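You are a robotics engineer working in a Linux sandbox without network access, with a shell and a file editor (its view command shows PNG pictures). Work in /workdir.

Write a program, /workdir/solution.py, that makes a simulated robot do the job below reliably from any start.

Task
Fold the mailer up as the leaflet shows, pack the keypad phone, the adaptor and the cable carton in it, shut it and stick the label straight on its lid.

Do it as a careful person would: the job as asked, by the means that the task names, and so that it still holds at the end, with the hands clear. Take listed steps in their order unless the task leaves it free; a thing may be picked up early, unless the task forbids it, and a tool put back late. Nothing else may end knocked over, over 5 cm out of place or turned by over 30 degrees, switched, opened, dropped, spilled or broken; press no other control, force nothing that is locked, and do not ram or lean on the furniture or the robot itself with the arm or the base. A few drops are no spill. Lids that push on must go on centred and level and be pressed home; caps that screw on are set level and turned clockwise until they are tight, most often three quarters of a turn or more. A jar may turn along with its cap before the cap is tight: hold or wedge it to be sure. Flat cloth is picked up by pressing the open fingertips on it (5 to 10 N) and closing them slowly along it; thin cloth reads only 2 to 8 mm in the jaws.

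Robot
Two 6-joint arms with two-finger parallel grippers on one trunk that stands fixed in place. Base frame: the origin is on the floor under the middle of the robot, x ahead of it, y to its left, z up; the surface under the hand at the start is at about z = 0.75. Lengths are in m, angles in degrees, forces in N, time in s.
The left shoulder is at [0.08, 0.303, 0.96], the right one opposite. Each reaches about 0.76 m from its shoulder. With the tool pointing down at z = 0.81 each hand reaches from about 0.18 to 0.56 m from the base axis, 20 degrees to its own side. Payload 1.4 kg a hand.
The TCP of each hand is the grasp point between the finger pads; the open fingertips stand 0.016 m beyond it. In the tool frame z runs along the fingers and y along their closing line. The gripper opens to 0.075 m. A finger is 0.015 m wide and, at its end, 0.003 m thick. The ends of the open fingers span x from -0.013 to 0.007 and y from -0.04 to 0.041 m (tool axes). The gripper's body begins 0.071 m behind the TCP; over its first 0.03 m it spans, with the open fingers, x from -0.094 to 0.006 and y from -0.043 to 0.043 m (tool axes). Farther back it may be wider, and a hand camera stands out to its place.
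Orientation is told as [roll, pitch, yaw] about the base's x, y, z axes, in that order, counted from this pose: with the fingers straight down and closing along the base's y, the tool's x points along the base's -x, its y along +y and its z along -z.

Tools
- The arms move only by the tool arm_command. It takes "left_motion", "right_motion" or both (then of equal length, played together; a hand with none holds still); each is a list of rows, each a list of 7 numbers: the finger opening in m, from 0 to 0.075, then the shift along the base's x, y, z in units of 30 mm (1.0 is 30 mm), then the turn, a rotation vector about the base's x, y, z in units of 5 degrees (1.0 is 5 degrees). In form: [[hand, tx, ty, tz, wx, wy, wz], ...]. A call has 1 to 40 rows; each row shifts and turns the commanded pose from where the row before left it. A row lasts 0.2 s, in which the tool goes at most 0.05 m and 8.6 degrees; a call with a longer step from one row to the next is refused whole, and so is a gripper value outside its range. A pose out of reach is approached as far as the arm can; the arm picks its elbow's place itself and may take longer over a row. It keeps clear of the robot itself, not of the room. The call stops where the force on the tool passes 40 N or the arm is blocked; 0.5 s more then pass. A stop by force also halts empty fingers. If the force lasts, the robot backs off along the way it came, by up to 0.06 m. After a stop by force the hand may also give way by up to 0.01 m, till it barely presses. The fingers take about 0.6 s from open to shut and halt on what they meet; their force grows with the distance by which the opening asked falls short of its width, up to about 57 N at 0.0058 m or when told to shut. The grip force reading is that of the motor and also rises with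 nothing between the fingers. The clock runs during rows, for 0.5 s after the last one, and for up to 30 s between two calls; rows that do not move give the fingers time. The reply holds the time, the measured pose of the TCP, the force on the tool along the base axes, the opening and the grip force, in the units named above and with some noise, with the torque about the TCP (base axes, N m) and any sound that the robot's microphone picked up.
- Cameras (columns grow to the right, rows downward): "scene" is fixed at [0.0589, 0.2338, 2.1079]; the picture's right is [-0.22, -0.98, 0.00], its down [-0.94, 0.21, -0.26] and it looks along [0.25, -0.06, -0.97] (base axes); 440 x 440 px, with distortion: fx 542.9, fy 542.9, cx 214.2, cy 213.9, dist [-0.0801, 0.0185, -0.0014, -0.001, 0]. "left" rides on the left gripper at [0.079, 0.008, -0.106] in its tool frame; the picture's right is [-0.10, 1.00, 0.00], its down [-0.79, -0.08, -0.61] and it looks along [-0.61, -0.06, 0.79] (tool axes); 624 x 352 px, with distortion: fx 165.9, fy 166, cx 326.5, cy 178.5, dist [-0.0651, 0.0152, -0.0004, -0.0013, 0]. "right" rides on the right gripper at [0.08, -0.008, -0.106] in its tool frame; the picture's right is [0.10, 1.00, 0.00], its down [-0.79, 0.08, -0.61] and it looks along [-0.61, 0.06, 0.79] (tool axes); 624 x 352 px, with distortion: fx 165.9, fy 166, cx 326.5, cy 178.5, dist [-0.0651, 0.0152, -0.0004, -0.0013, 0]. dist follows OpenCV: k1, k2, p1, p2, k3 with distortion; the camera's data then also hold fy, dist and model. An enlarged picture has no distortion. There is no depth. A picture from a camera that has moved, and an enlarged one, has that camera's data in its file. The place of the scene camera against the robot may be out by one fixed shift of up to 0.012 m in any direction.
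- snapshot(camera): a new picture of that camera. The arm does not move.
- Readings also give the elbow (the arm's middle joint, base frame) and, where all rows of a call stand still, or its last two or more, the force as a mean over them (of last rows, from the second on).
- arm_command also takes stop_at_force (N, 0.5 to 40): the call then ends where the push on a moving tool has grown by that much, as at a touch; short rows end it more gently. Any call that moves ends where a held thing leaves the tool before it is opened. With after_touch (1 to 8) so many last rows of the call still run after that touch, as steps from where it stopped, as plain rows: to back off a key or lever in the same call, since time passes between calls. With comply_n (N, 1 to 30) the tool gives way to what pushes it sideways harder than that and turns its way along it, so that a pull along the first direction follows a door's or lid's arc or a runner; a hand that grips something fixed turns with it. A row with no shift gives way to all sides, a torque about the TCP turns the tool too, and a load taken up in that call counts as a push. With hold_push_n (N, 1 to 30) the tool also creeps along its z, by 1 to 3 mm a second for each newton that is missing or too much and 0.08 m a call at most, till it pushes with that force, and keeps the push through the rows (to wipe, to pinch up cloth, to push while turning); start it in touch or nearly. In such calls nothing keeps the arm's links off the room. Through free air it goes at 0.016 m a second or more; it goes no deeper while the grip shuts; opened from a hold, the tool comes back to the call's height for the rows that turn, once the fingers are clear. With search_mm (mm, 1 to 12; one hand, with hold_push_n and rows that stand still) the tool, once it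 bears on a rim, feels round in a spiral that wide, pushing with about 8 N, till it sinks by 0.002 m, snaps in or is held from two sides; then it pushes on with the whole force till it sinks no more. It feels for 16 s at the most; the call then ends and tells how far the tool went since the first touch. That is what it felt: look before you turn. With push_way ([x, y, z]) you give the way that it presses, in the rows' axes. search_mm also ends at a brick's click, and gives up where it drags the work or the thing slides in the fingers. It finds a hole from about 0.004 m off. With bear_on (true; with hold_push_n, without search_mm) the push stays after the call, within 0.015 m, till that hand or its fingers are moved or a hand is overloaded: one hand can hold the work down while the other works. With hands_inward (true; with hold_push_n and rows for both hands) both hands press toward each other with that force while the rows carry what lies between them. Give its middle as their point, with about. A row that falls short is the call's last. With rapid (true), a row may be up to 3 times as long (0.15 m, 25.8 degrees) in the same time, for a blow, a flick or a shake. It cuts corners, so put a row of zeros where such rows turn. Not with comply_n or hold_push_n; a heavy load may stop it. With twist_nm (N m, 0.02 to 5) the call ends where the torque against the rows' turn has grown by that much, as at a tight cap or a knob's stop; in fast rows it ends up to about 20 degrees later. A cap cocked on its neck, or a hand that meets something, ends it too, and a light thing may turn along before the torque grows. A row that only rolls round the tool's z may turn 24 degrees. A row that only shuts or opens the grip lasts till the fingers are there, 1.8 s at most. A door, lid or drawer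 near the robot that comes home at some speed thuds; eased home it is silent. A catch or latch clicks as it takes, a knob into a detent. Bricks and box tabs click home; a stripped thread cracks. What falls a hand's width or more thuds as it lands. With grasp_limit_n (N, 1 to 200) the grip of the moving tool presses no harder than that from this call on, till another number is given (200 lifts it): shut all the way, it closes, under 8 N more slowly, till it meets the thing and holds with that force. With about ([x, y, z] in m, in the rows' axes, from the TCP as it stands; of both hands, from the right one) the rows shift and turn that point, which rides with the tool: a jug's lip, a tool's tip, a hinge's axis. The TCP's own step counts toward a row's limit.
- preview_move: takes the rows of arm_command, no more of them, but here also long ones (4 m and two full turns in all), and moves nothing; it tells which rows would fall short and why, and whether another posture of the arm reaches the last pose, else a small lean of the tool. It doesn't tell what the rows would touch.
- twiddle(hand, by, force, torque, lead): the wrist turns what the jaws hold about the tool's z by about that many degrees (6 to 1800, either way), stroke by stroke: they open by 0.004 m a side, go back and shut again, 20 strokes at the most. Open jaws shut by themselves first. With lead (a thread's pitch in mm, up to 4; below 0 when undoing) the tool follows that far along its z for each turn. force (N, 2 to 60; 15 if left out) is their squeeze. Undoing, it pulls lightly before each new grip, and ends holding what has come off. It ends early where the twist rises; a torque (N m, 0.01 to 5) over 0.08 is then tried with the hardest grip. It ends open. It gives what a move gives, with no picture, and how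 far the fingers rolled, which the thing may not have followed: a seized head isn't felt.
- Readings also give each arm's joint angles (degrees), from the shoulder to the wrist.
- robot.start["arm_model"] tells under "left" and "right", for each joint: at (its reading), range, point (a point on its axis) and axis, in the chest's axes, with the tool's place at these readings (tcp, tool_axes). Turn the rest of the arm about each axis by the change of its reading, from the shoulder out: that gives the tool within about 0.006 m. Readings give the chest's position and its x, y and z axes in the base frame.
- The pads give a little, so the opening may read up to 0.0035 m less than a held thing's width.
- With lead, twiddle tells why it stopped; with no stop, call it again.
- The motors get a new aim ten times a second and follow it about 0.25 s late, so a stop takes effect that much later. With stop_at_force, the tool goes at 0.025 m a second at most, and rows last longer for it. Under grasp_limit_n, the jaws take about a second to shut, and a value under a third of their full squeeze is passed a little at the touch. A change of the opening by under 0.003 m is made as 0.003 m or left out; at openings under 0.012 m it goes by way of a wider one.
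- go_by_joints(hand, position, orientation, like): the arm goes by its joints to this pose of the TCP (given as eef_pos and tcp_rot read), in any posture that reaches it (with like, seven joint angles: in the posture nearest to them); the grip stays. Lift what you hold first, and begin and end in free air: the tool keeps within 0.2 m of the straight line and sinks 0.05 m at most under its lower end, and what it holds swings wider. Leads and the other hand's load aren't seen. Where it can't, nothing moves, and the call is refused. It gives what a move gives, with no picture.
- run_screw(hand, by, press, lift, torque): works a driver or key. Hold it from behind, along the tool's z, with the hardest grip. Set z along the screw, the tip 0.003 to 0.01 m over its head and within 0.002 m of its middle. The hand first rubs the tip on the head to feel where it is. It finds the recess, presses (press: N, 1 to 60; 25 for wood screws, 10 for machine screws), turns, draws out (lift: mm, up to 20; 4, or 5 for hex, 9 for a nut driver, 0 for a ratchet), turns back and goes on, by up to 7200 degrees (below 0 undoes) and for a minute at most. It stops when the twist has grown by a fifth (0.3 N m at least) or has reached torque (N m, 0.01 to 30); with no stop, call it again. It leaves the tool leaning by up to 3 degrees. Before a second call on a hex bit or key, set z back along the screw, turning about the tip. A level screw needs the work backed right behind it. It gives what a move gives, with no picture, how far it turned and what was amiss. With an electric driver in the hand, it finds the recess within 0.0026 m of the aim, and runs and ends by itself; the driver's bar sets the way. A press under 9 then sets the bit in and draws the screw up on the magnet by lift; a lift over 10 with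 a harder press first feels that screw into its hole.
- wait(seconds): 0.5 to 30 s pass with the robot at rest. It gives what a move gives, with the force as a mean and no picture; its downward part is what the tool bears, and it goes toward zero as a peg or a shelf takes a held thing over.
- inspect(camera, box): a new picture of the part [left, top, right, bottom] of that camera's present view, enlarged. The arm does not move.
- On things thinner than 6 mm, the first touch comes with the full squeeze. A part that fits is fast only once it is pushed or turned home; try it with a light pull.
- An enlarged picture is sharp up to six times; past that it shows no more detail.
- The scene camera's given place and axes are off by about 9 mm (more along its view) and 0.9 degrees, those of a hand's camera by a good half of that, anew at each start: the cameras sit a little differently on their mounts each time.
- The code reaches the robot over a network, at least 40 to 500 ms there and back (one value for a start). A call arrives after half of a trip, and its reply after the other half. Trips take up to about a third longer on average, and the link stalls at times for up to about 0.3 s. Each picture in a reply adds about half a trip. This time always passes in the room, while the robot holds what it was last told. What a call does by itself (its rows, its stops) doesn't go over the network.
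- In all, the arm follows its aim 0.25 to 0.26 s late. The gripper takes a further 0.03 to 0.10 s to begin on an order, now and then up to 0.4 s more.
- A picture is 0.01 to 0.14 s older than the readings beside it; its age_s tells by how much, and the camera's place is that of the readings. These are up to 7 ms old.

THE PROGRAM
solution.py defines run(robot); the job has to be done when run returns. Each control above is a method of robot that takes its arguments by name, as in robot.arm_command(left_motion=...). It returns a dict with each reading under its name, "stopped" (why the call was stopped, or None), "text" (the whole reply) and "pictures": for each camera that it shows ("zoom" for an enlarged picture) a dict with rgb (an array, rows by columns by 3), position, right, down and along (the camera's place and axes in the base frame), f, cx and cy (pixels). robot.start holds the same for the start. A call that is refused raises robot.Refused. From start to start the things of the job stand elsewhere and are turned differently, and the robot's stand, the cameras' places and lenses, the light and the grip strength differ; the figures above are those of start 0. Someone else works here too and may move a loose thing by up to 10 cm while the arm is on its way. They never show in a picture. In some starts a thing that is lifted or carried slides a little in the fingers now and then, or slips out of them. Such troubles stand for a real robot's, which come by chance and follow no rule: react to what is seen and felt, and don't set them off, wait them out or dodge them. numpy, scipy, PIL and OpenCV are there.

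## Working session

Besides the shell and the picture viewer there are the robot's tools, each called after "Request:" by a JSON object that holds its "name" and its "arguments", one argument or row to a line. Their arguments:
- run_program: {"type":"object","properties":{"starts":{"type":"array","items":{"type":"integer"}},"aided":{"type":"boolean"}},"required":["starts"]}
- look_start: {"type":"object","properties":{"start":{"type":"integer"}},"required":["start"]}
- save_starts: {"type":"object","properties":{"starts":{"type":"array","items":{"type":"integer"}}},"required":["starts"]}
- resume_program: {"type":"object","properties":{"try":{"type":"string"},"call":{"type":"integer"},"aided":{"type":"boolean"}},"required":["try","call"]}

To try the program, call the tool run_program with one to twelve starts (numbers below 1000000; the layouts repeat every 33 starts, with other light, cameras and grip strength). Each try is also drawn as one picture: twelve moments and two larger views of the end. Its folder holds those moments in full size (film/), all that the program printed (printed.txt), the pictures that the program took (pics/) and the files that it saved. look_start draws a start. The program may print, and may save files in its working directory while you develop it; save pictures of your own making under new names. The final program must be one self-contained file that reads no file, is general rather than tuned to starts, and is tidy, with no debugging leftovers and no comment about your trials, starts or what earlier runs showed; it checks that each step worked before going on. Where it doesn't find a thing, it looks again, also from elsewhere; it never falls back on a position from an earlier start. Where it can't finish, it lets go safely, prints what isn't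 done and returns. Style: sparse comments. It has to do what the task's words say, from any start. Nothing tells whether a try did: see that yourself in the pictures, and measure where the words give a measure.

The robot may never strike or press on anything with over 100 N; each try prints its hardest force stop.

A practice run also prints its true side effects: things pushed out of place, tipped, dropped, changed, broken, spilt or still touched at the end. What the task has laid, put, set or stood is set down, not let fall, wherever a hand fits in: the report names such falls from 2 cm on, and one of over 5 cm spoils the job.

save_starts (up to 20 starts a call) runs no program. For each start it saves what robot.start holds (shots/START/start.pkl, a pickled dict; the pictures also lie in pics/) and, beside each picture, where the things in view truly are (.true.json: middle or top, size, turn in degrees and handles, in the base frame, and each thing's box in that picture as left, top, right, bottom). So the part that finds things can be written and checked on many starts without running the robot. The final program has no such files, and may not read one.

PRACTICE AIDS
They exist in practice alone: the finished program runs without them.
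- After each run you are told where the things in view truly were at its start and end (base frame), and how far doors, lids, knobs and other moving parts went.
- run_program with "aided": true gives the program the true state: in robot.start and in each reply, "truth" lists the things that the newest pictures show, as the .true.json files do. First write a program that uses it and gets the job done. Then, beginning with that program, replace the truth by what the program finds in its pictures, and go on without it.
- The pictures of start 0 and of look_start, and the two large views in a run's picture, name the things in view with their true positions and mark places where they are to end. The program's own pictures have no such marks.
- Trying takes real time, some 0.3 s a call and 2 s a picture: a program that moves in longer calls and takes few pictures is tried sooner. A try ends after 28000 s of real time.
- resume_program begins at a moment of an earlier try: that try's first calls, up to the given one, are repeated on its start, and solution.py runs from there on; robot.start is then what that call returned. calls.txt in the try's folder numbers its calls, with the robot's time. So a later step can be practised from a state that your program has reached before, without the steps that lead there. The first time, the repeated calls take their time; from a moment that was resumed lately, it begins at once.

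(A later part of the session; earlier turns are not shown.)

```bash
cd /workdir && cat src/e_fold.py src/f_shut.py src/h_label.py
```

```text
UP = vec(0, 0, 1)
FRONT_CREASE, BACK_CREASE = vec(-0.054, 0, 0.0015), vec(0.054, 0, 0.0015)


class Folder(Job):
    def finger(self, p, turn, w=0.0, side=(1, 0, 0), push=(0, 0, 0)):
        """The pose that puts the end of the pad on that side at p."""
        y = np.sign((turn @ DOWN)[:, 1] @ vec(*side)) * w / 2
        return self.pose(p, turn, w, (0, y, TIP), push)

    def hold(self, hand, u, v, turn, force=20, over=0.07):
        on, arm = self.touch((u, v, Mailer.CARD), turn), self.arm[hand]
        self.rig.move(0.04, 7.5, **{hand: on.shifted(over * UP)})
        self.rig.move(0.015, **{hand: [on.shifted(0.006 * UP), on, on.pushing(-0.6 * force * UP)]})
        self.rig.move(0.015, **{hand: on.shifted(-arm.lag * UP).pushing(-force * UP)})

    def let_go(self, hand, way=0.09 * UP):
        aim = self.arm[hand].aim
        free = Pose(aim.p, aim.R, aim.w)
        self.rig.relax(hand)
        self.rig.move(0.025, **{hand: [free, free.shifted(0.1 * way), free.shifted(way)]})

    def squeeze(self, hand):
        return self.rig.reply[hand + "_grasp_force"]

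    def pry_front(self, u=-0.043):
        """With one finger on the floor and one at the edge, cracks the front crease."""
        def span(angle=0, w=OPEN, far=0, near=0, z=0):
            gap = min(OPEN, w + 0.003)
            pose = self.finger((u, 0.075, Mailer.CARD + z), lean("left", 2.5 - angle, 0, 90), gap, push=-far * UP)
            return pose.pushing(-near * UP, (0, -gap / 2, TIP)).opened(w)

        move, notch = self.rig.move, 0.0032
        move(0.04, 7.5, left=span(z=0.04))
        self.rig.follow("left", [span(z=0.008)], 0.015, 0)
        move(0.01, left=[span(far=3, near=2), span(far=15, near=4)])
        for w in OPEN - notch * np.arange(1, 4):
            move(1, rest=1, left=span(0, w, 15, 4))
            if self.squeeze("left") > 7.5 and w < 0.07:
                break
        lifts = np.interp(range(0, 36, 4), (0, 8, 16, 32), (0, 3, 4, 2))
        move(1, 5, left=[span(4 * k, w - notch * (1 + k // 5), 19, -lift) for k, lift in enumerate(lifts)])
        held = self.squeeze("left") > 5
        move(1, left=span(32, w - 2 * notch, 2))
        self.rig.relax("left")
        move(1, rest=1, left=span(32, OPEN, z=0.002))
        move(0.02, left=[span(30, z=0.02), span(15, z=0.07)])
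        return held

    def on_front(self, hand, angle, w=0.0, reach=0.036, floor=0, v=0.055, roll=18):
        """Fingers astride the front wall, which stands at this angle on a floor raised about the back crease."""
        flat = self.pose(FRONT_CREASE + (-reach, SIDE[hand] * v, 0), lean(hand, 90, roll, 90), w)
        return self.frame.swung(self.frame.swung(flat, FRONT_CREASE, ry(angle)), BACK_CREASE, ry(floor))

    def under_front(self, u, z):
        return self.finger((u, -0.055, z), lean("right", 34, 18, 90), 0.028, (-1, 0, 0))

    def crack_back(self):
        move, follow = self.rig.move, self.rig.follow
        move(0.04, 7.5, right=self.under_front(-0.128, 0.05))
        self.hold("left", 0.088, 0.07, lean("left", -3, 42, 90))
        follow("right", [self.under_front(-0.128, 0.012)], most=0)
        move(0.005, right=[self.under_front(-0.126, 0.0065), self.under_front(-0.105, 0.0065)])
        follow("right", [self.on_front("right", 45, 0.028, reach) for reach in (0.048, 0.036)], 0.006, 2)
        move(0.008, rest=3, right=self.on_front("right", 45))
        self.rig.relax("right")
        follow("right", [self.on_front("right", 45 - 0.55 * f, floor=f) for f in (12, 25, 40, 55, 70)], within=0.004)
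        self.rig.relax("right")
        move(0.012, right=[self.on_front("right", 45 - 0.55 * f, floor=f) for f in (55, 40, 25)])
        self.let_go("left", vec(0, 0.06, 0.09))
        move(0.01, right=[self.on_front("right", 45, floor=12)] + [self.on_front("right", a) for a in (45, 65, 85, 108)])
        move(0.01, right=[self.on_front("right", a) for a in (85, 68, 52)])

    def on_lid(self, angle, w=0.03, v=0.072, behind=0.0015, reach=0.122):
        """Fingers astride the left wing, or shut, with the end of the lower one behind the lid."""
        along, back = vec(cos(angle), 0, sin(angle)), vec(sin(angle), 0, -cos(angle))
        roll = np.interp(angle, (25, 50, 100, 150), (60, 72, 72, 45))
        axis = lean("left", 0, roll, 0, np.interp(angle, (40, 80), (10 + 150 * max(0, self.frame.o[1]), 6)))[:, 2]
        y = unit(cross(axis, ry(max(0, angle - 90)) @ along if w else ry(min(0, angle - 75)) @ back))
        turn = np.column_stack([cross(y, axis), y, axis])
        p = BACK_CREASE + (0, v, 0) + reach * along + behind * back
        return self.finger(p, turn, w, back) if w else self.pose(p, turn, 0, (0.006, 0, TIP))

    def raise_back(self):
        move, follow = self.rig.move, self.rig.follow
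        outside = self.on_lid(21, 0.05, 0.148, 0.012)
        move(0.04, 7.5, left=outside.shifted(0.07 * UP))
        move(0.012, left=[outside, self.on_lid(21, 0.05, 0.115, 0.024), self.on_lid(28, 0.045, 0.09, 0.025)])
        move(0.008, rest=1, right=self.on_front("right", 52, 0.03))
        away = self.on_front("right", 52, 0.03, 0.09)
        move(0.03, right=[away, away.shifted(0.06 * UP)])
        self.hold("right", -0.03, -0.06, lean("right", 24, 33, 90), 14, 0.11)
        move(0.012, left=self.on_lid(32, 0.045, 0.075, 0.015))
        follow("left", [self.on_lid(a, 0.045) for a in (46, 62, 78, 95, 112)], 0.015, within=0.008)
        self.rig.relax("left")
        move(0.02, left=[self.on_lid(a, 0.045) for a in (95, 78, 62, 48)] + [self.on_lid(46, 0.045, 0.15, 0.008)])
        move(0.04, 7.5, left=self.on_lid(44, 0, 0.155, 0.008))
        self.let_go("right", 0.11 * UP)
        self.hold("right", 0, -0.175, lean("right", 5, 20, 0), 19, 0.11)
        move(0.015, left=[self.on_lid(44, 0, 0.1, 0.022), self.on_lid(60, 0, 0.072, 0.012)])
        sweep = ((78, 0.072, 0.122, 0), (96, 0.06, 0.122, 0), (114, 0.045, 0.122, 1), (130, 0.03, 0.115, 2), (142, 0.03, 0.098, 4),
                 (150, 0.03, 0.088, 7), (153, 0.03, 0.084, 13))
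        follow("left", [self.on_lid(a, 0, v, reach=r).pushing(-f * UP) for a, v, r, f in sweep], 0.015, 4, 0.03)
        self.rig.relax("left")
        move(0.02, left=[self.on_lid(a, 0, v, reach=r) for a, v, r in ((148, 0.03, 0.085), (135, 0.04, 0.09), (120, 0.05, 0.1), (100, 0.06, 0.11), (80, 0.07, 0.12))])
        self.let_go("left", self.frame.R @ vec(0, 0.09, 0.02))
        self.let_go("right", 0.12 * UP)
        self.mailer.folds |= {"front": 50, "back": 82}

    def grip(self, hand, angle, w=0.0, reach=0.034):
        return self.on_front(hand, angle, w, reach, v=0.04, roll=32)

    def take_front(self, hand):
        """Pinches the front wall and stands it up, pressing the mailer on the bench."""
        angle, move = self.mailer.folds["front"], self.rig.move
        above = self.grip(hand, angle, 0.034, 0.085)
        move(0.04, 7.5, **{hand: above.shifted(0.05 * UP)})
        self.rig.follow(hand, [above], 0.02, 0)
        move(0.01, **{hand: self.grip(hand, angle, 0.034)})
        move(0.008, rest=3, **{hand: self.grip(hand, angle)})
        self.stand_front(hand, 84)

    def stand_front(self, hand, angle, force=12):
        self.rig.move(0.01, **{hand: self.grip(hand, angle).pushing(-force * UP)})
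        self.mailer.folds["front"] = angle

    def on_panel(self, name, folds, flat, turn):
        """The shut fingers at a point given on the flat blank, carried along with this panel by these folds."""
        R, t = Mailer(self.frame, self.mailer.folds | folds).placements()[name]
        return self.pose(self.frame.into(R @ vec(*flat) + t), turn, 0)

    def fold_ear(self, hand, wall, loose=False):
        name, s = f"{hand} {wall} ear", 1 if wall == "back" else -1

        def at(fold, out=0.041, behind=0.004):
            turn = lean(hand, np.interp(fold, (45, 110), (46, 33)), 22, 90) if wall == "back" else lean(hand, 12, 25, -55)
            give = np.interp(fold, (95, 170), (0, 20 * loose))
            return self.on_panel(name, {name: fold, wall: self.mailer.folds[wall] - give}, (s * 0.088, SIDE[hand] * (0.0922 + out), -behind), turn)

        first = at(-5, 0.07, 0.018)
        self.rig.move(0.04, 7.5, **{hand: first.shifted(self.frame.R @ vec(-0.02, SIDE[hand] * 0.03, 0.09))})
        self.rig.move(0.015, **{hand: [first, at(-5, 0.043, 0.017)]})
        self.rig.follow(hand, [at(a) for a in (25, 50, 75, 100, 125, 150, 172)], within=0.005)
        self.rig.relax(hand)
        self.rig.move(0.015, **{hand: [at(a) for a in (145, 120, 95, 70)] + [at(65, 0.07, 0.01)]})
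        self.rig.move(0.04, **{hand: self.arm[hand].aim.shifted(self.frame.R @ vec(-0.01, SIDE[hand] * 0.02, 0.08))})
        self.mailer.folds[name] = 86

    def stand_back(self, hand="left"):
        move, rest = self.rig.move, self.mailer.folds["back"] - 6
        outside = self.on_lid(rest, 0, 0.16, 0.01)
        move(0.04, 7.5, left=outside.shifted(0.04 * UP))
        move(0.02, left=[outside, self.on_lid(rest, 0, 0.09, 0.02)] + [self.on_lid(a, 0, 0.072) for a in (rest + 12, 85, 96)])
        move(0.02, left=[self.on_lid(78, 0, 0.072, 0.01), self.on_lid(76, 0, 0.165, 0.01)])
        self.mailer.folds["back"] = 82

    def on_side(self, hand, outer, over=0, w=0.0, roll=0, reach=0.04, behind=0.004):
        """The leading fingertip on the inner wall, which is rolled so far over the outer wall."""
        folds = {f"{hand} outer": outer, f"{hand} top": over / 2, f"{hand} inner": over / 2}
        R, t = Mailer(self.frame, folds).placements()[f"{hand} inner"]
        p = self.frame.into(R @ vec(0, SIDE[hand] * (0.1656 + reach), -behind) + t)
        return self.finger(p, lean(hand, 32, roll), w, (0, -SIDE[hand], 0))

    def raise_side(self, hand):
        move, holder, s = self.rig.move, OTHER[hand], SIDE[hand]
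        aim = self.arm[holder].aim
        level = Pose(aim.p, aim.R, aim.w)
        tipped = self.frame.swung(level, (0, -s * 0.11, 0), rx(s * 10))
        outside = self.on_side(hand, 14, roll=45, reach=0.085)
        move(0.04, 7.5, **{hand: outside.shifted(0.07 * UP)})
        move(0.01, **{holder: [level, tipped]})
        move(0.015, **{hand: [outside, self.on_side(hand, 16, roll=48, reach=0.048), self.on_side(hand, 26, roll=55, reach=0.044)]})
        move(0.01, **{holder: [level, level.pushing(-12 * UP)]})
        self.rig.follow(hand, [self.on_side(hand, a, roll=r) for a, r in ((42, 55), (58, 50), (74, 40), (90, 25))], within=0.005)

    def on_wall(self, hand, w=0.0, z=0.015, v=0.0923, push=(0, 0, 0)):
        return self.pose((0.004, SIDE[hand] * v, z), lean(hand, 32), w, push=vec(*push) * (1, SIDE[hand], 1))

    def roll_side(self, hand):
        move = self.rig.move
        path = [self.on_side(hand, 92, a, w, roll) for a, w, roll in
                ((22, 0, 15), (45, 0.02, 8), (68, 0.045, 4), (90, 0.058, 0), (112, 0.058, 0), (135, 0.058, 0))]
        self.rig.follow(hand, path, most=8, within=0.005)
        move(0.008, **{hand: [self.on_wall(hand, 0.058, 0.03, 0.088, (0, 2, -1)), self.on_wall(hand, 0.056, 0.018, push=(0, 2, -1))]})
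        self.rig.relax(hand)
        move(1, rest=3, **{hand: self.on_wall(hand, z=0.018, push=-3 * UP)})
        move(1, rest=4, options={"grasp_limit_n": 8}, **{hand: self.on_wall(hand, z=0.018, push=-6 * UP)})
        move(0.005, rest=4, **{hand: self.on_wall(hand, z=0.014, push=-17 * UP)})
        move(0.005, rest=2, options={"grasp_limit_n": 200}, **{hand: self.on_wall(hand, z=0.012, push=-12 * UP)})
        self.mailer.folds |= {f"{hand} outer": 90, f"{hand} top": 81, f"{hand} inner": 99, f"{hand} front ear": 90, f"{hand} back ear": 90}

    def carry(self, hand, frame):
        """Moves the mailer, held by this hand, to another place."""
        aim, old = self.arm[hand].aim, self.frame
        here = Pose(aim.p, aim.R, aim.w)
        there = Pose(frame.out(old.into(aim.p)), frame.R @ old.R.T @ aim.R, aim.w)
        self.rig.move(0.015, **{hand: [here, here.shifted(0.008 * UP), there.shifted(0.008 * UP)]})
        self.rig.follow(hand, [there.shifted(0.006 * UP)], most=1)
        self.rig.relax(hand)
        self.rig.move(0.015, **{hand: [there, there.pushing(-12 * UP)]})
        self.mailer.frame = frame

    def on_ears(self, hand, u=0.006, z=0.012, w=0.0, push=(0, 0, 0)):
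        return self.pose((u, SIDE[hand] * 0.0922, z), lean(hand, 32), w, push=push)

    def clamp_ears(self, hand):
        """Takes both ears of one side in one light pinch, slides it down till the walls stand, and grips."""
        move = self.rig.move
        move(0.04, 7.5, **{hand: self.on_ears(hand, -0.02, 0.1, 0.036)})
        self.rig.follow(hand, [self.on_ears(hand, 0.0, 0.072, 0.036)], 0.02, 0)
        move(0.012, **{hand: self.on_ears(hand, 0.014, 0.022, 0.036)})
        move(1, rest=6, options={"grasp_limit_n": 6}, **{hand: self.on_ears(hand, 0.014, 0.022)})
        for k in np.arange(1, 9):
            move(0.003, **{hand: self.on_ears(hand, 0.014 - 0.001 * k, 0.022 - 0.0013 * k, push=(-1, 0, -2))})
            if SPY.parts["mailer back wall"]["now"] > 85:
                break
        move(0.003, rest=3, options={"grasp_limit_n": 200}, **{hand: self.arm[hand].aim})
        self.ears_at = 0.014 - 0.001 * k, 0.022 - 0.0013 * k
        move(0.003, **{hand: self.on_ears(hand, *self.ears_at, push=(0, 0, -12))})
        self.mailer.folds |= {"front": 86, "back": 86}

    def take_ears(self, hand):
        move = self.rig.move
        move(0.04, 7.5, **{hand: self.on_ears(hand, -0.02, 0.1, 0.036)})
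        self.rig.follow(hand, [self.on_ears(hand, 0.0, 0.072, 0.036)], 0.02, 0)
        move(0.012, **{hand: self.on_ears(hand, w=0.036)})
        move(0.01, rest=3, **{hand: self.on_ears(hand)})
        move(0.01, **{hand: self.on_ears(hand, push=-12 * UP)})

    def release(self, hand, w=0.03):
        aim = self.arm[hand].aim
        self.rig.move(0.01, **{hand: Pose(aim.p, aim.R, aim.w)})
        self.rig.move(0.01, rest=1, **{hand: Pose(aim.p, aim.R, w)})
        self.let_go(hand, -0.09 * aim.R[:, 2] + 0.02 * UP)


class Shutter(Folder):
    def hold_front(self, hand):
        def at(z, w):
            return self.on_front(hand, 90, w, z, v=0.045, roll=48)

        self.rig.move(0.04, 7.5, **{hand: at(0.13, 0.026)})
        self.rig.follow(hand, [at(0.076, 0.026)], 0.02, 0)
        self.rig.move(0.012, **{hand: at(0.044, 0.026)})
        self.rig.move(0.012, rest=3, **{hand: at(0.044, 0)})
        self.rig.move(0.012, **{hand: at(0.044, 0).pushing(-17 * UP)})

    def on_tuck(self, fold, twist=0, w=0.022, v=0.068):
        """Fingers astride the tuck from the right; they bear on it when twisted by some 25 degrees."""
        R, t = Mailer(self.frame, self.mailer.folds | {"tuck": fold}).placements()["tuck"]
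        p = self.frame.into(R @ vec(0.2505, -v, Mailer.CARD / 2 + twist / 10000) + t)
        return self.pose(p, lean("right", 0, 70, fold - 90 + twist), w, (0, 0, 0.004))

    def fold_tuck(self):
        move = self.rig.move
        move(0.04, 7.5, right=self.on_tuck(0, 15, 0.05, 0.14).shifted(0.02 * UP))
        self.rig.follow("right", [self.on_tuck(0, 15, 0.05, 0.105)], 0.02, 0)
        move(0.015, right=[self.on_tuck(0, 15, 0.04), self.on_tuck(0, 25)])
        self.rig.follow("right", [self.on_tuck(a, 32) for a in (20, 42, 64, 85, 105, 122)], most=2, within=0.005)
        self.rig.relax("right")
        move(0.015, right=[self.on_tuck(a, 15) for a in (100, 80)] + [self.on_tuck(64, 0, 0.03)])
        move(0.03, right=self.on_tuck(64, 0, 0.03, 0.15).shifted(0.02 * UP))
        self.mailer.folds["tuck"] = 64

    def on_wing(self, hand, fold, out=0.038, behind=0.004, push=0.0, give=0.0):
        turn = lean(hand, 0, np.interp(fold, (60, 170), (55, 63)), 15, np.interp(fold, (20, 70, 140, 170), (22, 10, 45, 55)))
        pose = self.on_panel(f"{hand} wing", {f"{hand} wing": fold}, (0.168, SIDE[hand] * (0.0845 + out), -behind), turn)
        return pose.shifted(-give * self.frame.R[:, 0]).pushing(self.frame.R @ vec(-cos(fold), -SIDE[hand] * sin(fold), 0) * push)

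    def fold_wing(self, hand):
        move = self.rig.move
        move(0.04, 7.5, **{hand: self.on_wing(hand, 0, 0.085, 0.02).shifted(0.03 * UP)})
        move(0.02, **{hand: self.on_wing(hand, 0, 0.04, 0.03)})
        sweep = ((15, 3, 0.014), (38, 3, 0.019), (65, 2, 0.015), (95, 1.5, 0.006), (125, 1.5, 0), (152, 1.5, 0), (175, 2, 0), (186, 3, 0))
        self.rig.follow(hand, [self.on_wing(hand, a, push=f, give=g) for a, f, g in sweep], most=4, within=0.012, gate=0.012)
        self.rig.relax(hand)
        move(0.015, **{hand: [self.on_wing(hand, a) for a in (150, 125, 100, 75)] + [self.on_wing(hand, 70, behind=0.05)]})
        self.mailer.folds[f"{hand} wing"] = 92

    def on_corner(self, slope, tuck, w=0.043, reach=0.037, push=0.0):
        """The front fingertip on the tuck, the other towards the lid, which slopes up so much from its crease."""
        R, t = self.mailer.placements()["back"]
        hinge = self.frame.into(R @ vec(0.117, 0.01, Mailer.CARD / 2) + t)
        down_lid, flap = ry(slope)[:, 0], ry(slope + 180 - tuck)
        p = hinge - 0.1045 * down_lid + flap @ vec(reach, 0, -0.0015)
        return self.finger(p, lean("left", max(12, 55 - slope), 0, 90), w, (-1, 0, 0), push * down_lid)

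    def shut_lid(self):
        move, rest = self.rig.move, self.mailer.folds["tuck"]
        slope = 180 - self.mailer.folds["back"] - self.mailer.folds["lid"]
        first = self.on_corner(slope, rest)
        move(0.04, 7.5, left=first.shifted(0.045 * UP))
        self.rig.follow("left", [first.shifted(0.008 * UP)], 0.02, 0)
        way = ((86, 72, 1), (78, 88, 2), (68, 102, 3), (57, 112, 3), (46, 116, 3), (36, 116, 2), (27, 116, 2), (20, 114, 2))
        self.rig.follow("left", [self.on_corner(a, b, push=f) for a, b, f in way], most=3, within=0.004)

    def on_top(self, slope, pitch, w, push):
        """The rear fingertip on the lid."""
        R, t = self.mailer.placements()["back"]
        hinge = self.frame.into(R @ vec(0.117, 0.01, Mailer.CARD / 2) + t)
        p = hinge + ry(slope) @ vec(-0.068, 0, 0.0015)
        return self.finger(p, lean("left", pitch, 0, 90), w, (1, 0, 0), -push * ry(slope)[:, 2])

    def press_lid(self):
        way = ((19, 22, 0.047, 5), (15, 8, 0.056, 5), (8, 2, 0.056, 6), (0, 2, 0.056, 8))
        self.rig.relax("left")
        for pose in way:
            self.rig.move(0.006, left=self.on_top(*pose))
        self.rig.move(0.01, rest=2, left=self.on_top(-1, 2, 0.056, 16))
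        self.let_go("left")




LID = 0.0665
PITCH = 58


class Labeller(Shutter):
    def on_label(self, frame, z, w=0.0, back=0.0, left=0.0, tip=0.0):
        """The right fingers on the near right corner of a label that lies at this height."""
        p = (0.014 - LABEL[0] / 2 - back, 0.007 - LABEL[1] / 2 + left, z)
        return frame.pose(p, rx(-tip) @ lean("right", PITCH, 38, -90), w)

    def peel_label(self, label, z=FEEDER_HEIGHT):
        move, follow = self.rig.move, self.rig.follow
        move(0.04, 7.5, right=self.on_label(label, z + 0.06, 0.03, 0.04, -0.01))
        follow("right", [self.on_label(label, z + 0.008, 0.03, 0.03, -0.01)], 0.02, 0)
        follow("right", [self.on_label(label, z + 0.002, 0.028)], 0.01, 1)
        move(0.005, rest=3, right=self.on_label(label, z + 0.002))
        self.rig.relax("right")

    def on_patch(self, place, u, v, over=0.0, force=0.0):
        """The left fingertip on the label."""
        return place.pose((u, v, LID + over), lean("left", 8, 22, 90), 0, (0.006, 0, TIP), -force * UP)

    def dab(self, place, spots):
        path = []
        for u, v in spots:
            above, on = self.on_patch(place, u, v, 0.007), self.on_patch(place, u, v, force=6)
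            path += [above, on, on, above]
        self.rig.move(0.02, left=path)
```

```bash
cd /workdir && cat src/b_see.py src/c_eyes.py
```

```text
class View:
    """A picture and the camera that took it; less the camera's tone, white has no hue and the bench no light."""

    WOOD = vec(-0.26, 0.54, 0)

    def __init__(self, picture, tone=(0, 0, 0)):
        self.rgb = np.asarray(picture["rgb"])
        self.o = vec(*picture["position"])
        axes = np.column_stack([picture[k] for k in ("right", "down", "along")])
        self.R = Rotation.from_matrix(axes).as_matrix()
        self.f = vec(picture["f"], picture.get("fy", picture["f"]))
        self.c = vec(picture["cx"], picture["cy"])
        self.dist = np.zeros(5) if picture.get("dist") is None else vec(*picture["dist"])
        self.size = vec(*self.rgb.shape[1::-1])
        self.log = np.log(cv2.GaussianBlur(self.rgb.astype(np.float32), (0, 0), 0.8) + 6)
        self.hue = cv2.GaussianBlur(self.log[..., [1, 0]] - self.log[..., [0, 2]], (0, 0), 1.0) - np.float32(tone[:2])
        self.log -= np.float32(tone[2])

    def tone(self):
        """The camera's tone, from the bench: the warmest of the common colours before the robot."""
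        grid = np.dstack([*np.mgrid[0.3:0.7:0.005, -0.4:0.4:0.005], np.full((80, 160), BENCH)])
        px = self.project(grid)
        use = self.shows(px) & ((grid - self.o) @ self.R[:, 2] > 0.05)
        colours = np.dstack([self.sample(self.hue, px), self.sample(self.log, px)[..., 1]])[use]
        colours = colours[(colours[:, 1] - colours[:, 0] > 0.35) & (colours[:, 2] > 3.5)]
        pale = colours[:, 0] - 0.4 * colours[:, 1]
        return np.median(colours[abs(pale - np.percentile(pale, 15)) < 0.05], 0) - self.WOOD

    def moved(self, x, pivot):
        view, turn = copy.copy(self), expm(x[3:])
        view.o, view.R = pivot + turn @ (self.o - pivot) + x[:3], turn @ self.R
        return view

    def project(self, P):
        Q = (P - self.o) @ self.R
        n = np.clip(Q[..., :2] / np.maximum(Q[..., 2:], 1e-3), -4, 4)
        x, y = n[..., 0], n[..., 1]
        k1, k2, p1, p2, _ = self.dist
        r = x * x + y * y
        s = 1 + k1 * r + k2 * r * r
        return np.stack([x * s + 2 * p1 * x * y + p2 * (r + 2 * x * x),
                         y * s + p1 * (r + 2 * y * y) + 2 * p2 * x * y], -1) * self.f + self.c

    def rays(self, px):
        n = ((np.asarray(px, float) - self.c) / self.f).reshape(-1, 1, 2)
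        n = cv2.undistortPoints(n, np.eye(3), self.dist)[:, 0]
        return np.c_[n, np.ones(len(n))] @ self.R.T

    def lift(self, px, z):
        d = self.rays(px)
        return self.o + d * (z - self.o[2]) / d[:, 2:]

    def shows(self, px, margin=0):
        return ((px > margin) & (px < self.size - 1 - margin)).all(-1)

    def sample(self, image, px):
        px = px.astype(np.float32)
        return cv2.remap(image, px[..., 0], px[..., 1], cv2.INTER_LINEAR, borderMode=cv2.BORDER_REPLICATE)


def mirrored(half):
    return half + [(u, -v) for u, v in half[::-1]]


def blank_panels():
    """Each panel's parent, the way it reaches out from its crease, and its outline in mm."""
    panels = {
        "floor": (None, (0, 0), mirrored([(-54, 95.7), (54, 95.7)])),
        "front": ("floor", (-1, 0), mirrored([(-106, 2), (-109, 8), (-116.2, 10.5), (-116.2, 92.2), (-54, 92.2)])),
        "back": ("floor", (1, 0), mirrored([(54, 92.2), (117, 92.2)])),
        "lid": ("back", (1, 0), mirrored([(117, 84.5), (221.5, 84.5)])),
        "tuck": ("lid", (1, 0), mirrored([(221.5, 80), (260, 80), (272, 74), (278, 57)])),
    }
    ear = [(56.5, 92.2), (56.5, 139), (60, 142), (99.5, 142), (113.5, 118), (115, 92.2)]
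    sides = {
        "front ear": ("front", [(-u, v) for u, v in ear[::-1]]),
        "back ear": ("back", ear),
        "outer": ("floor", [(-55.5, 95.7), (-55.5, 158.8), (55.5, 158.8), (55.5, 95.7)]),
        "top": ("outer", [(-52, 158.8), (-52, 165.6), (52, 165.6), (52, 158.8)]),
        "inner": ("top", [(-52, 165.6), (-48.5, 227.6), (48.5, 227.6), (52, 165.6)]),
        "wing": ("lid", [(120, 84.5), (126, 103), (137, 117), (151, 130), (164, 138.5), (196, 138.5), (215, 84.5)]),
    }
    for hand, s in SIDE.items():
        for name, (parent, outline) in sides.items():
            parent = f"{hand} {parent}" if parent in sides else parent
            panels[f"{hand} {name}"] = (parent, (0, s), [(u, s * v) for u, v in outline[::s]])
    return panels


class Mailer:
    """Where the mailer lies and how far each crease is folded."""

    PANELS = blank_panels()
    CARD = 0.003

    def __init__(self, frame, folds=None):
        self.frame = frame
        self.folds = dict.fromkeys(self.PANELS, 0.0) | (folds or {})

    def varied(self, x, names=()):
        f = self.frame
        folds = {n: self.folds[n] + np.degrees(a) for n, a in zip(names, x[3:])}
        return Mailer(Frame(f.o[0] + x[0], f.o[1] + x[1], f.yaw + np.degrees(x[2])), self.folds | folds)

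    @classmethod
    def outline(cls, name):
        flat = np.array(cls.PANELS[name][2]) / 1000
        return np.c_[flat, np.full(len(flat), cls.CARD / 2)]

    def placements(self):
        """For each panel, the turn and shift that take it from the flat blank to its place."""
        placed = {None: (self.frame.R, self.frame.o)}
        for name, (parent, way, _) in self.PANELS.items():
            R, t = placed[parent]
            if self.folds[name]:
                way = vec(*way, 0)
                crease = way * (self.outline(name) @ way).min() + (0, 0, self.CARD / 2)
                turn = expm(cross(way, (0, 0, 1)) * np.radians(self.folds[name]))
                R, t = R @ turn, t + R @ (crease - turn @ crease)
            placed[name] = R, t
        del placed[None]
        return placed

    def polygons(self):
        return {name: self.outline(name) @ R.T + t for name, (R, t) in self.placements().items()}

    def silhouette(self, view):
        mask = np.zeros(view.rgb.shape[:2], np.uint8)
        for corners in self.polygons().values():
            ring = np.concatenate([np.linspace(a, b, 4, False) for a, b in zip(corners, np.roll(corners, -1, 0))])
            cv2.fillPoly(mask, [np.round(view.project(ring) * 8).astype(np.int32)], 1, shift=3)
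        return mask


def rim_samples(spacing=0.005):
    """Points along the edges of all panels, each with its edge's direction and its panel's number."""
    rows = []
    for k, name in enumerate(Mailer.PANELS):
        corners = Mailer.outline(name)
        for a, b in zip(corners, np.roll(corners, -1, 0)):
            n = int(np.linalg.norm(b - a) / spacing)
            rows += [np.r_[a + (b - a) * (i + 0.5) / n, unit(b - a), k] for i in range(n) if n > 1]
    rows = np.array(rows)
    return rows[:, :3], rows[:, 3:6], rows[:, 6].astype(int)


RIM, RIM_WAY, RIM_PANEL = rim_samples()


def rim(mailer, eye):
    """The edge samples on the faces turned to the eye, their directions and the ways out of the card."""
    R, t = (np.array(a)[RIM_PANEL] for a in zip(*mailer.placements().values()))
    P, way, normal = np.einsum("nij,nj->ni", R, RIM) + t, np.einsum("nij,nj->ni", R, RIM_WAY), R[:, :, 2]
    facing = np.sign(((eye - P) * normal).sum(1))[:, None]
    return P + facing * normal * Mailer.CARD / 2, way, np.cross(normal, way)


def find_edges(view, mailer, reach):
    """Where, within reach pixels of the model's outline, the picture turns from card to bench."""
    P, way, out = rim(mailer, view.o)
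    px = view.project(P)
    along = view.project(P + 1e-3 * way) - px
    normal = along[:, ::-1] * (-1, 1) / (np.linalg.norm(along, axis=1)[:, None] + 1e-9)
    normal *= np.sign((normal * (view.project(P + 1e-3 * out) - px)).sum(1))[:, None]
    ray = P - view.o
    use = view.shows(px, 8) & (ray @ view.R[:, 2] > 0.4 * np.linalg.norm(ray, axis=1))
    beyond = px[:, None] + normal[:, None] * vec(2.5, 4, 6)[:, None]
    use &= ~view.sample(mailer.silhouette(view), beyond).any(1)
    s = np.arange(-reach - 4, reach + 4.1, 0.5)
    line = px[:, None] + normal[:, None] * s[:, None]
    hue, light = view.sample(view.hue, line), view.sample(view.log, line)[..., 1]

    def drop(a, k):
        return a[:, 8 - k:len(s) - 8 - k] - a[:, 8 + k:len(s) - 8 + k]

    score = drop(hue[..., 0], 6) + 0.3 * drop(light, 4) if reach > 5 else drop(light, 2)
    score *= (hue[:, :-16, 1] > 0.25) & (hue[:, 16:, 1] > 0.36) & (drop(hue[..., 0], 8) > 0.05)
    j, i = np.clip(score.argmax(1), 1, score.shape[1] - 2), np.arange(len(P))
    a, b, c = score[i, j - 1], score[i, j], score[i, j + 1]
    offset = s[8 + j] + 0.5 * np.clip(0.5 * (a - c) / np.minimum(a - 2 * b + c, -1e-6), -1, 1)
    found = use & (b > 0.1)
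    return found, (px + normal * offset[:, None])[found], normal[found], use.sum()


def fit_outline(vary, spread, reaches):
    """Fits the unknowns of vary(x) -> (views, mailer) to the outline seen in the pictures.

    Gives them, their covariance and the share of the outline that was found where it should be.
    """
    x = np.zeros(len(spread))
    for reach in reaches:
        views, mailer = vary(x)
        edges = [find_edges(view, mailer, reach) for view in views]

        def misses(x):
            views, mailer = vary(x)
            return np.concatenate([((view.project(rim(mailer, view.o)[0][found]) - px) * normal).sum(1)
                                   for view, (found, px, normal, _) in zip(views, edges)])

        miss, scale = misses(x), max(0.5, reach / 5)
        J = np.column_stack([(misses(x + d) - miss) / 1e-5 for d in 1e-5 * np.eye(len(x))])
        step = np.zeros(len(x))
        for _ in range(12):
            weight = 1 / (scale ** 2 + (miss + J @ step) ** 2)
            information = (J.T * weight) @ J / 4 + np.diag(spread ** -2.0)
            step = -np.linalg.solve(information, (J.T * weight) @ miss / 4 + x / spread ** 2)
        x = x + step
    share = (abs(miss + J @ step) < 1).sum() / max(1, sum(e[3] for e in edges))
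    return x, np.linalg.inv(information), share


def search_blank(view, near=None, cell=0.004):
    """Matches the flat blank, at every place and heading or near a frame, against the card's colour."""
    n = int(0.31 / cell)
    middle, span = (vec(0.45, 0), 0.28) if near is None else (near.o, 0.05)
    steps = cell * np.arange(-n - int(span / cell), n + int(span / cell) + 1)
    x, y = np.meshgrid(middle[0] + steps, middle[1] + steps, indexing="ij")
    P = np.dstack([x, y, np.full_like(x, BENCH)])
    px, ray = view.project(P), P - view.o
    hue = view.sample(view.hue, px)
    seen = view.shows(px) & (ray @ view.R[:, 2] > 0.4 * np.linalg.norm(ray, axis=2))
    card = (seen * np.interp(hue[..., 0] - 0.4 * hue[..., 1], (-0.45, -0.35, -0.27, -0.2), (-1, 1, 1, 0))).astype(np.float32)
    best = (-np.inf,)
    for yaw in range(-180, 180, 4) if near is None else near.yaw + np.arange(-8, 9, 2):
        shape = np.zeros((2 * n + 1, 2 * n + 1), np.uint8)
        for corners in Mailer(Frame(0, 0, yaw)).polygons().values():
            cv2.fillPoly(shape, [np.round((corners[:, 1::-1] / cell + n) * 8).astype(np.int32)], 1, shift=3)
        pattern = 2.0 * shape - cv2.dilate(shape, np.ones((11, 11), np.uint8))
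        score = cv2.matchTemplate(card, pattern.astype(np.float32), cv2.TM_CCORR) / abs(pattern).sum()
        i, j = np.unravel_index(score.argmax(), score.shape)
        best = max(best, (score[i, j], x[i + n, 0], y[0, j + n], yaw))
    return best[0], Mailer(Frame(*best[1:]))


def about(view_pivot, pivot, axes):
    """The shifts and turns about one pivot that unit moves along and about these axes make at another."""
    return np.block([[axes, np.cross(axes.T, view_pivot - pivot).T], [np.zeros((3, 3)), axes]])


class Eyes:
    """The three cameras, with what has been learnt of their errors and those of the arms."""

    SCENE_SPREAD = vec(0.008, 0.008, 0.012, 0.015, 0.015, 0.015)
    FINGER_TIPS = np.array([(0.006, -0.039, TIP), (0.006, 0.039, TIP)])

    def __init__(self, rig):
        self.rig = rig
        self.scene_error = np.zeros(6)
        self.scene = View(rig.robot.start["pictures"]["scene"])
        self.tones = {camera: View(picture).tone() for camera, picture in rig.robot.start["pictures"].items()}

    def take(self, camera, box=None):
        """A picture as the robot gives it, with the state of the arm that carries the camera."""
        if box is None:
            picture = self.rig.robot.snapshot(camera=camera)["pictures"][camera]
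        else:
            picture = self.rig.robot.inspect(camera=camera, box=[int(b) for b in box])["pictures"]["zoom"]
        view, arm = View(picture, self.tones[camera]), self.rig.arm.get(camera)
        return camera, view, arm and arm.reading, arm and arm.error_terms(arm.q)

    def placed(self, shot):
        camera, view, tool, terms = shot
        if camera == "scene":
            return view.moved(self.scene_error, view.o)
        errors = self.rig.arm[camera].errors
        mount = np.r_[tool.R @ errors[-6:-3], tool.R @ errors[-3:]]
        return view.moved(mount, view.o).moved(terms @ errors[:-6], tool.p)

    def look(self, camera, box=None):
        return self.placed(self.take(camera, box))

    def scene_box(self, centre, radius):
        view = self.scene.moved(self.scene_error, self.scene.o)
        half = min(radius * view.f[0] / ((centre - view.o) @ view.R[:, 2]), view.size.min() / 2 - 1)
        middle = np.clip(view.project(centre), half, view.size - 1 - half)
        return [*(middle - half), *(middle + half)]

    def overview(self, centre, radius):
        return self.look("scene", self.scene_box(centre, radius))

    def finger_tips(self, shots):
        """The pixels of the two open fingertips: the peaks of what stays dark in all these pictures."""
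        _, view, tool, _ = shots[0]
        light, found = np.max([shot[1].rgb[..., 0] for shot in shots], 0).astype(float), []
        expected = view.project(tool.p + self.FINGER_TIPS @ tool.R.T)
        mm = np.linalg.norm(expected[0] - expected[1]) / 78
        for x, y in expected:
            left, top = int(x - 14 * mm), int(y - 14 * mm)
            patch = cv2.GaussianBlur(light[top:int(y + 22 * mm), left:int(x + 14 * mm)], (0, 0), 0.8)
            dark = patch < 0.55 * np.median(patch[:int(6 * mm)])
            count, labels, stats, _ = cv2.connectedComponentsWithStats(dark.astype(np.uint8))
            if count < 2:
                return None
            ys, xs = np.nonzero(labels == 1 + stats[1:, cv2.CC_STAT_AREA].argmax())
            found.append((left + xs[ys < ys.min() + mm].mean(), top + ys.min() - 0.5))
        shift = np.array(found) - expected
        return np.array(found) if (abs(shift[0] - shift[1]) < (7 * mm, 2.5 * mm)).all() else None

    def calibrate(self, shots, tips, mailer):
        """Fits the errors of arms and cameras, and the blank's place, to pictures of the flat blank."""
        n = len(Arm.MEAN)
        part = {"left": slice(0, n), "right": slice(n, 2 * n), "scene": slice(2 * n, 2 * n + 6)}
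        spread = np.r_[Arm.SPREAD, Arm.SPREAD, self.SCENE_SPREAD, 0.1, 0.1, 0.5]
        mean = np.r_[Arm.MEAN, Arm.MEAN, np.zeros(9)]
        sightings = [self.first_sight(shot, mailer) for shot in shots]
        for _ in range(3):
            now = np.r_[self.rig.arm["left"].errors, self.rig.arm["right"].errors, self.scene_error, 0, 0, 0]
            blocks = []
            for shot, (seen, pivot, covariance) in ((a, b) for a, b in zip(shots, sightings) if b):
                camera, view, tool, terms = shot
                placed, frame, A = self.placed(shot), mailer.frame, np.zeros((6, len(now)))
                turn = frame.R @ seen.R @ placed.R.T
                y = np.r_[frame.out(seen.o) - pivot - turn @ (placed.o - pivot), logm(turn)]
                A[:, -3:] = -about(pivot, frame.o, np.eye(3))[:, [0, 1, 5]]
                if camera == "scene":
                    A[:, part[camera]] = about(pivot, placed.o, np.eye(3))
                else:
                    A[:, part[camera]] = np.c_[terms, about(pivot, placed.o, tool.R)]
                root = np.linalg.inv(np.linalg.cholesky(covariance + np.diag([0.0008] * 3 + [0.003] * 3) ** 2))
                blocks.append((root @ A, root @ y))
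            for shot, px in tips:
                camera, view, tool, _ = shot
                errors, A = self.rig.arm[camera].errors[-6:], np.zeros((4, len(now)))

                def shown(e):
                    mounted = view.moved(np.r_[tool.R @ e[:3], tool.R @ e[3:]], view.o)
                    return mounted.project(tool.p + self.FINGER_TIPS @ tool.R.T).ravel() / (0.003 * view.f[0])

                A[:, part[camera].stop - 6:part[camera].stop] = np.transpose(
                    [(shown(errors + d) - shown(errors)) / 1e-5 for d in 1e-5 * np.eye(6)])
                blocks.append((A, px.ravel() / (0.003 * view.f[0]) - shown(errors)))
            weights = np.ones(len(blocks))
            for _ in range(4):
                step = np.linalg.lstsq(np.vstack([np.diag(1 / spread)] + [w * A for w, (A, _) in zip(weights, blocks)]),
                                       np.concatenate([(mean - now) / spread] + [w * y for w, (_, y) in zip(weights, blocks)]),
                                       rcond=None)[0]
                misfit = np.array([np.mean((A @ step - y) ** 2) for A, y in blocks])
                weights = 1 / np.sqrt(1 + misfit / 4)
            for hand in HANDS:
                self.rig.arm[hand].errors = (now + step)[part[hand]]
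            self.scene_error = (now + step)[part["scene"]]
            mailer = mailer.varied(step[-3:])
        return mailer, misfit

    def first_sight(self, shot, mailer):
        """The camera's pose in the blank's frame, as this picture alone gives it."""
        camera, _, tool, _ = shot
        view = self.placed(shot)
        pivot = mailer.frame.o if camera == "scene" else tool.p
        score, near = search_blank(view, mailer.frame)
        x, covariance, share = fit_outline(lambda x: ([view.moved(x, pivot)], near),
                                           vec(0.02, 0.02, 0.02, 0.1, 0.1, 0.1), (16, 12, 8, 5, 3, 3))
        if share < 0.3:
            return None
        seen = view.moved(x, pivot)
        seen.o, seen.R = near.frame.into(seen.o), near.frame.R.T @ seen.R
        return seen, pivot, covariance
```

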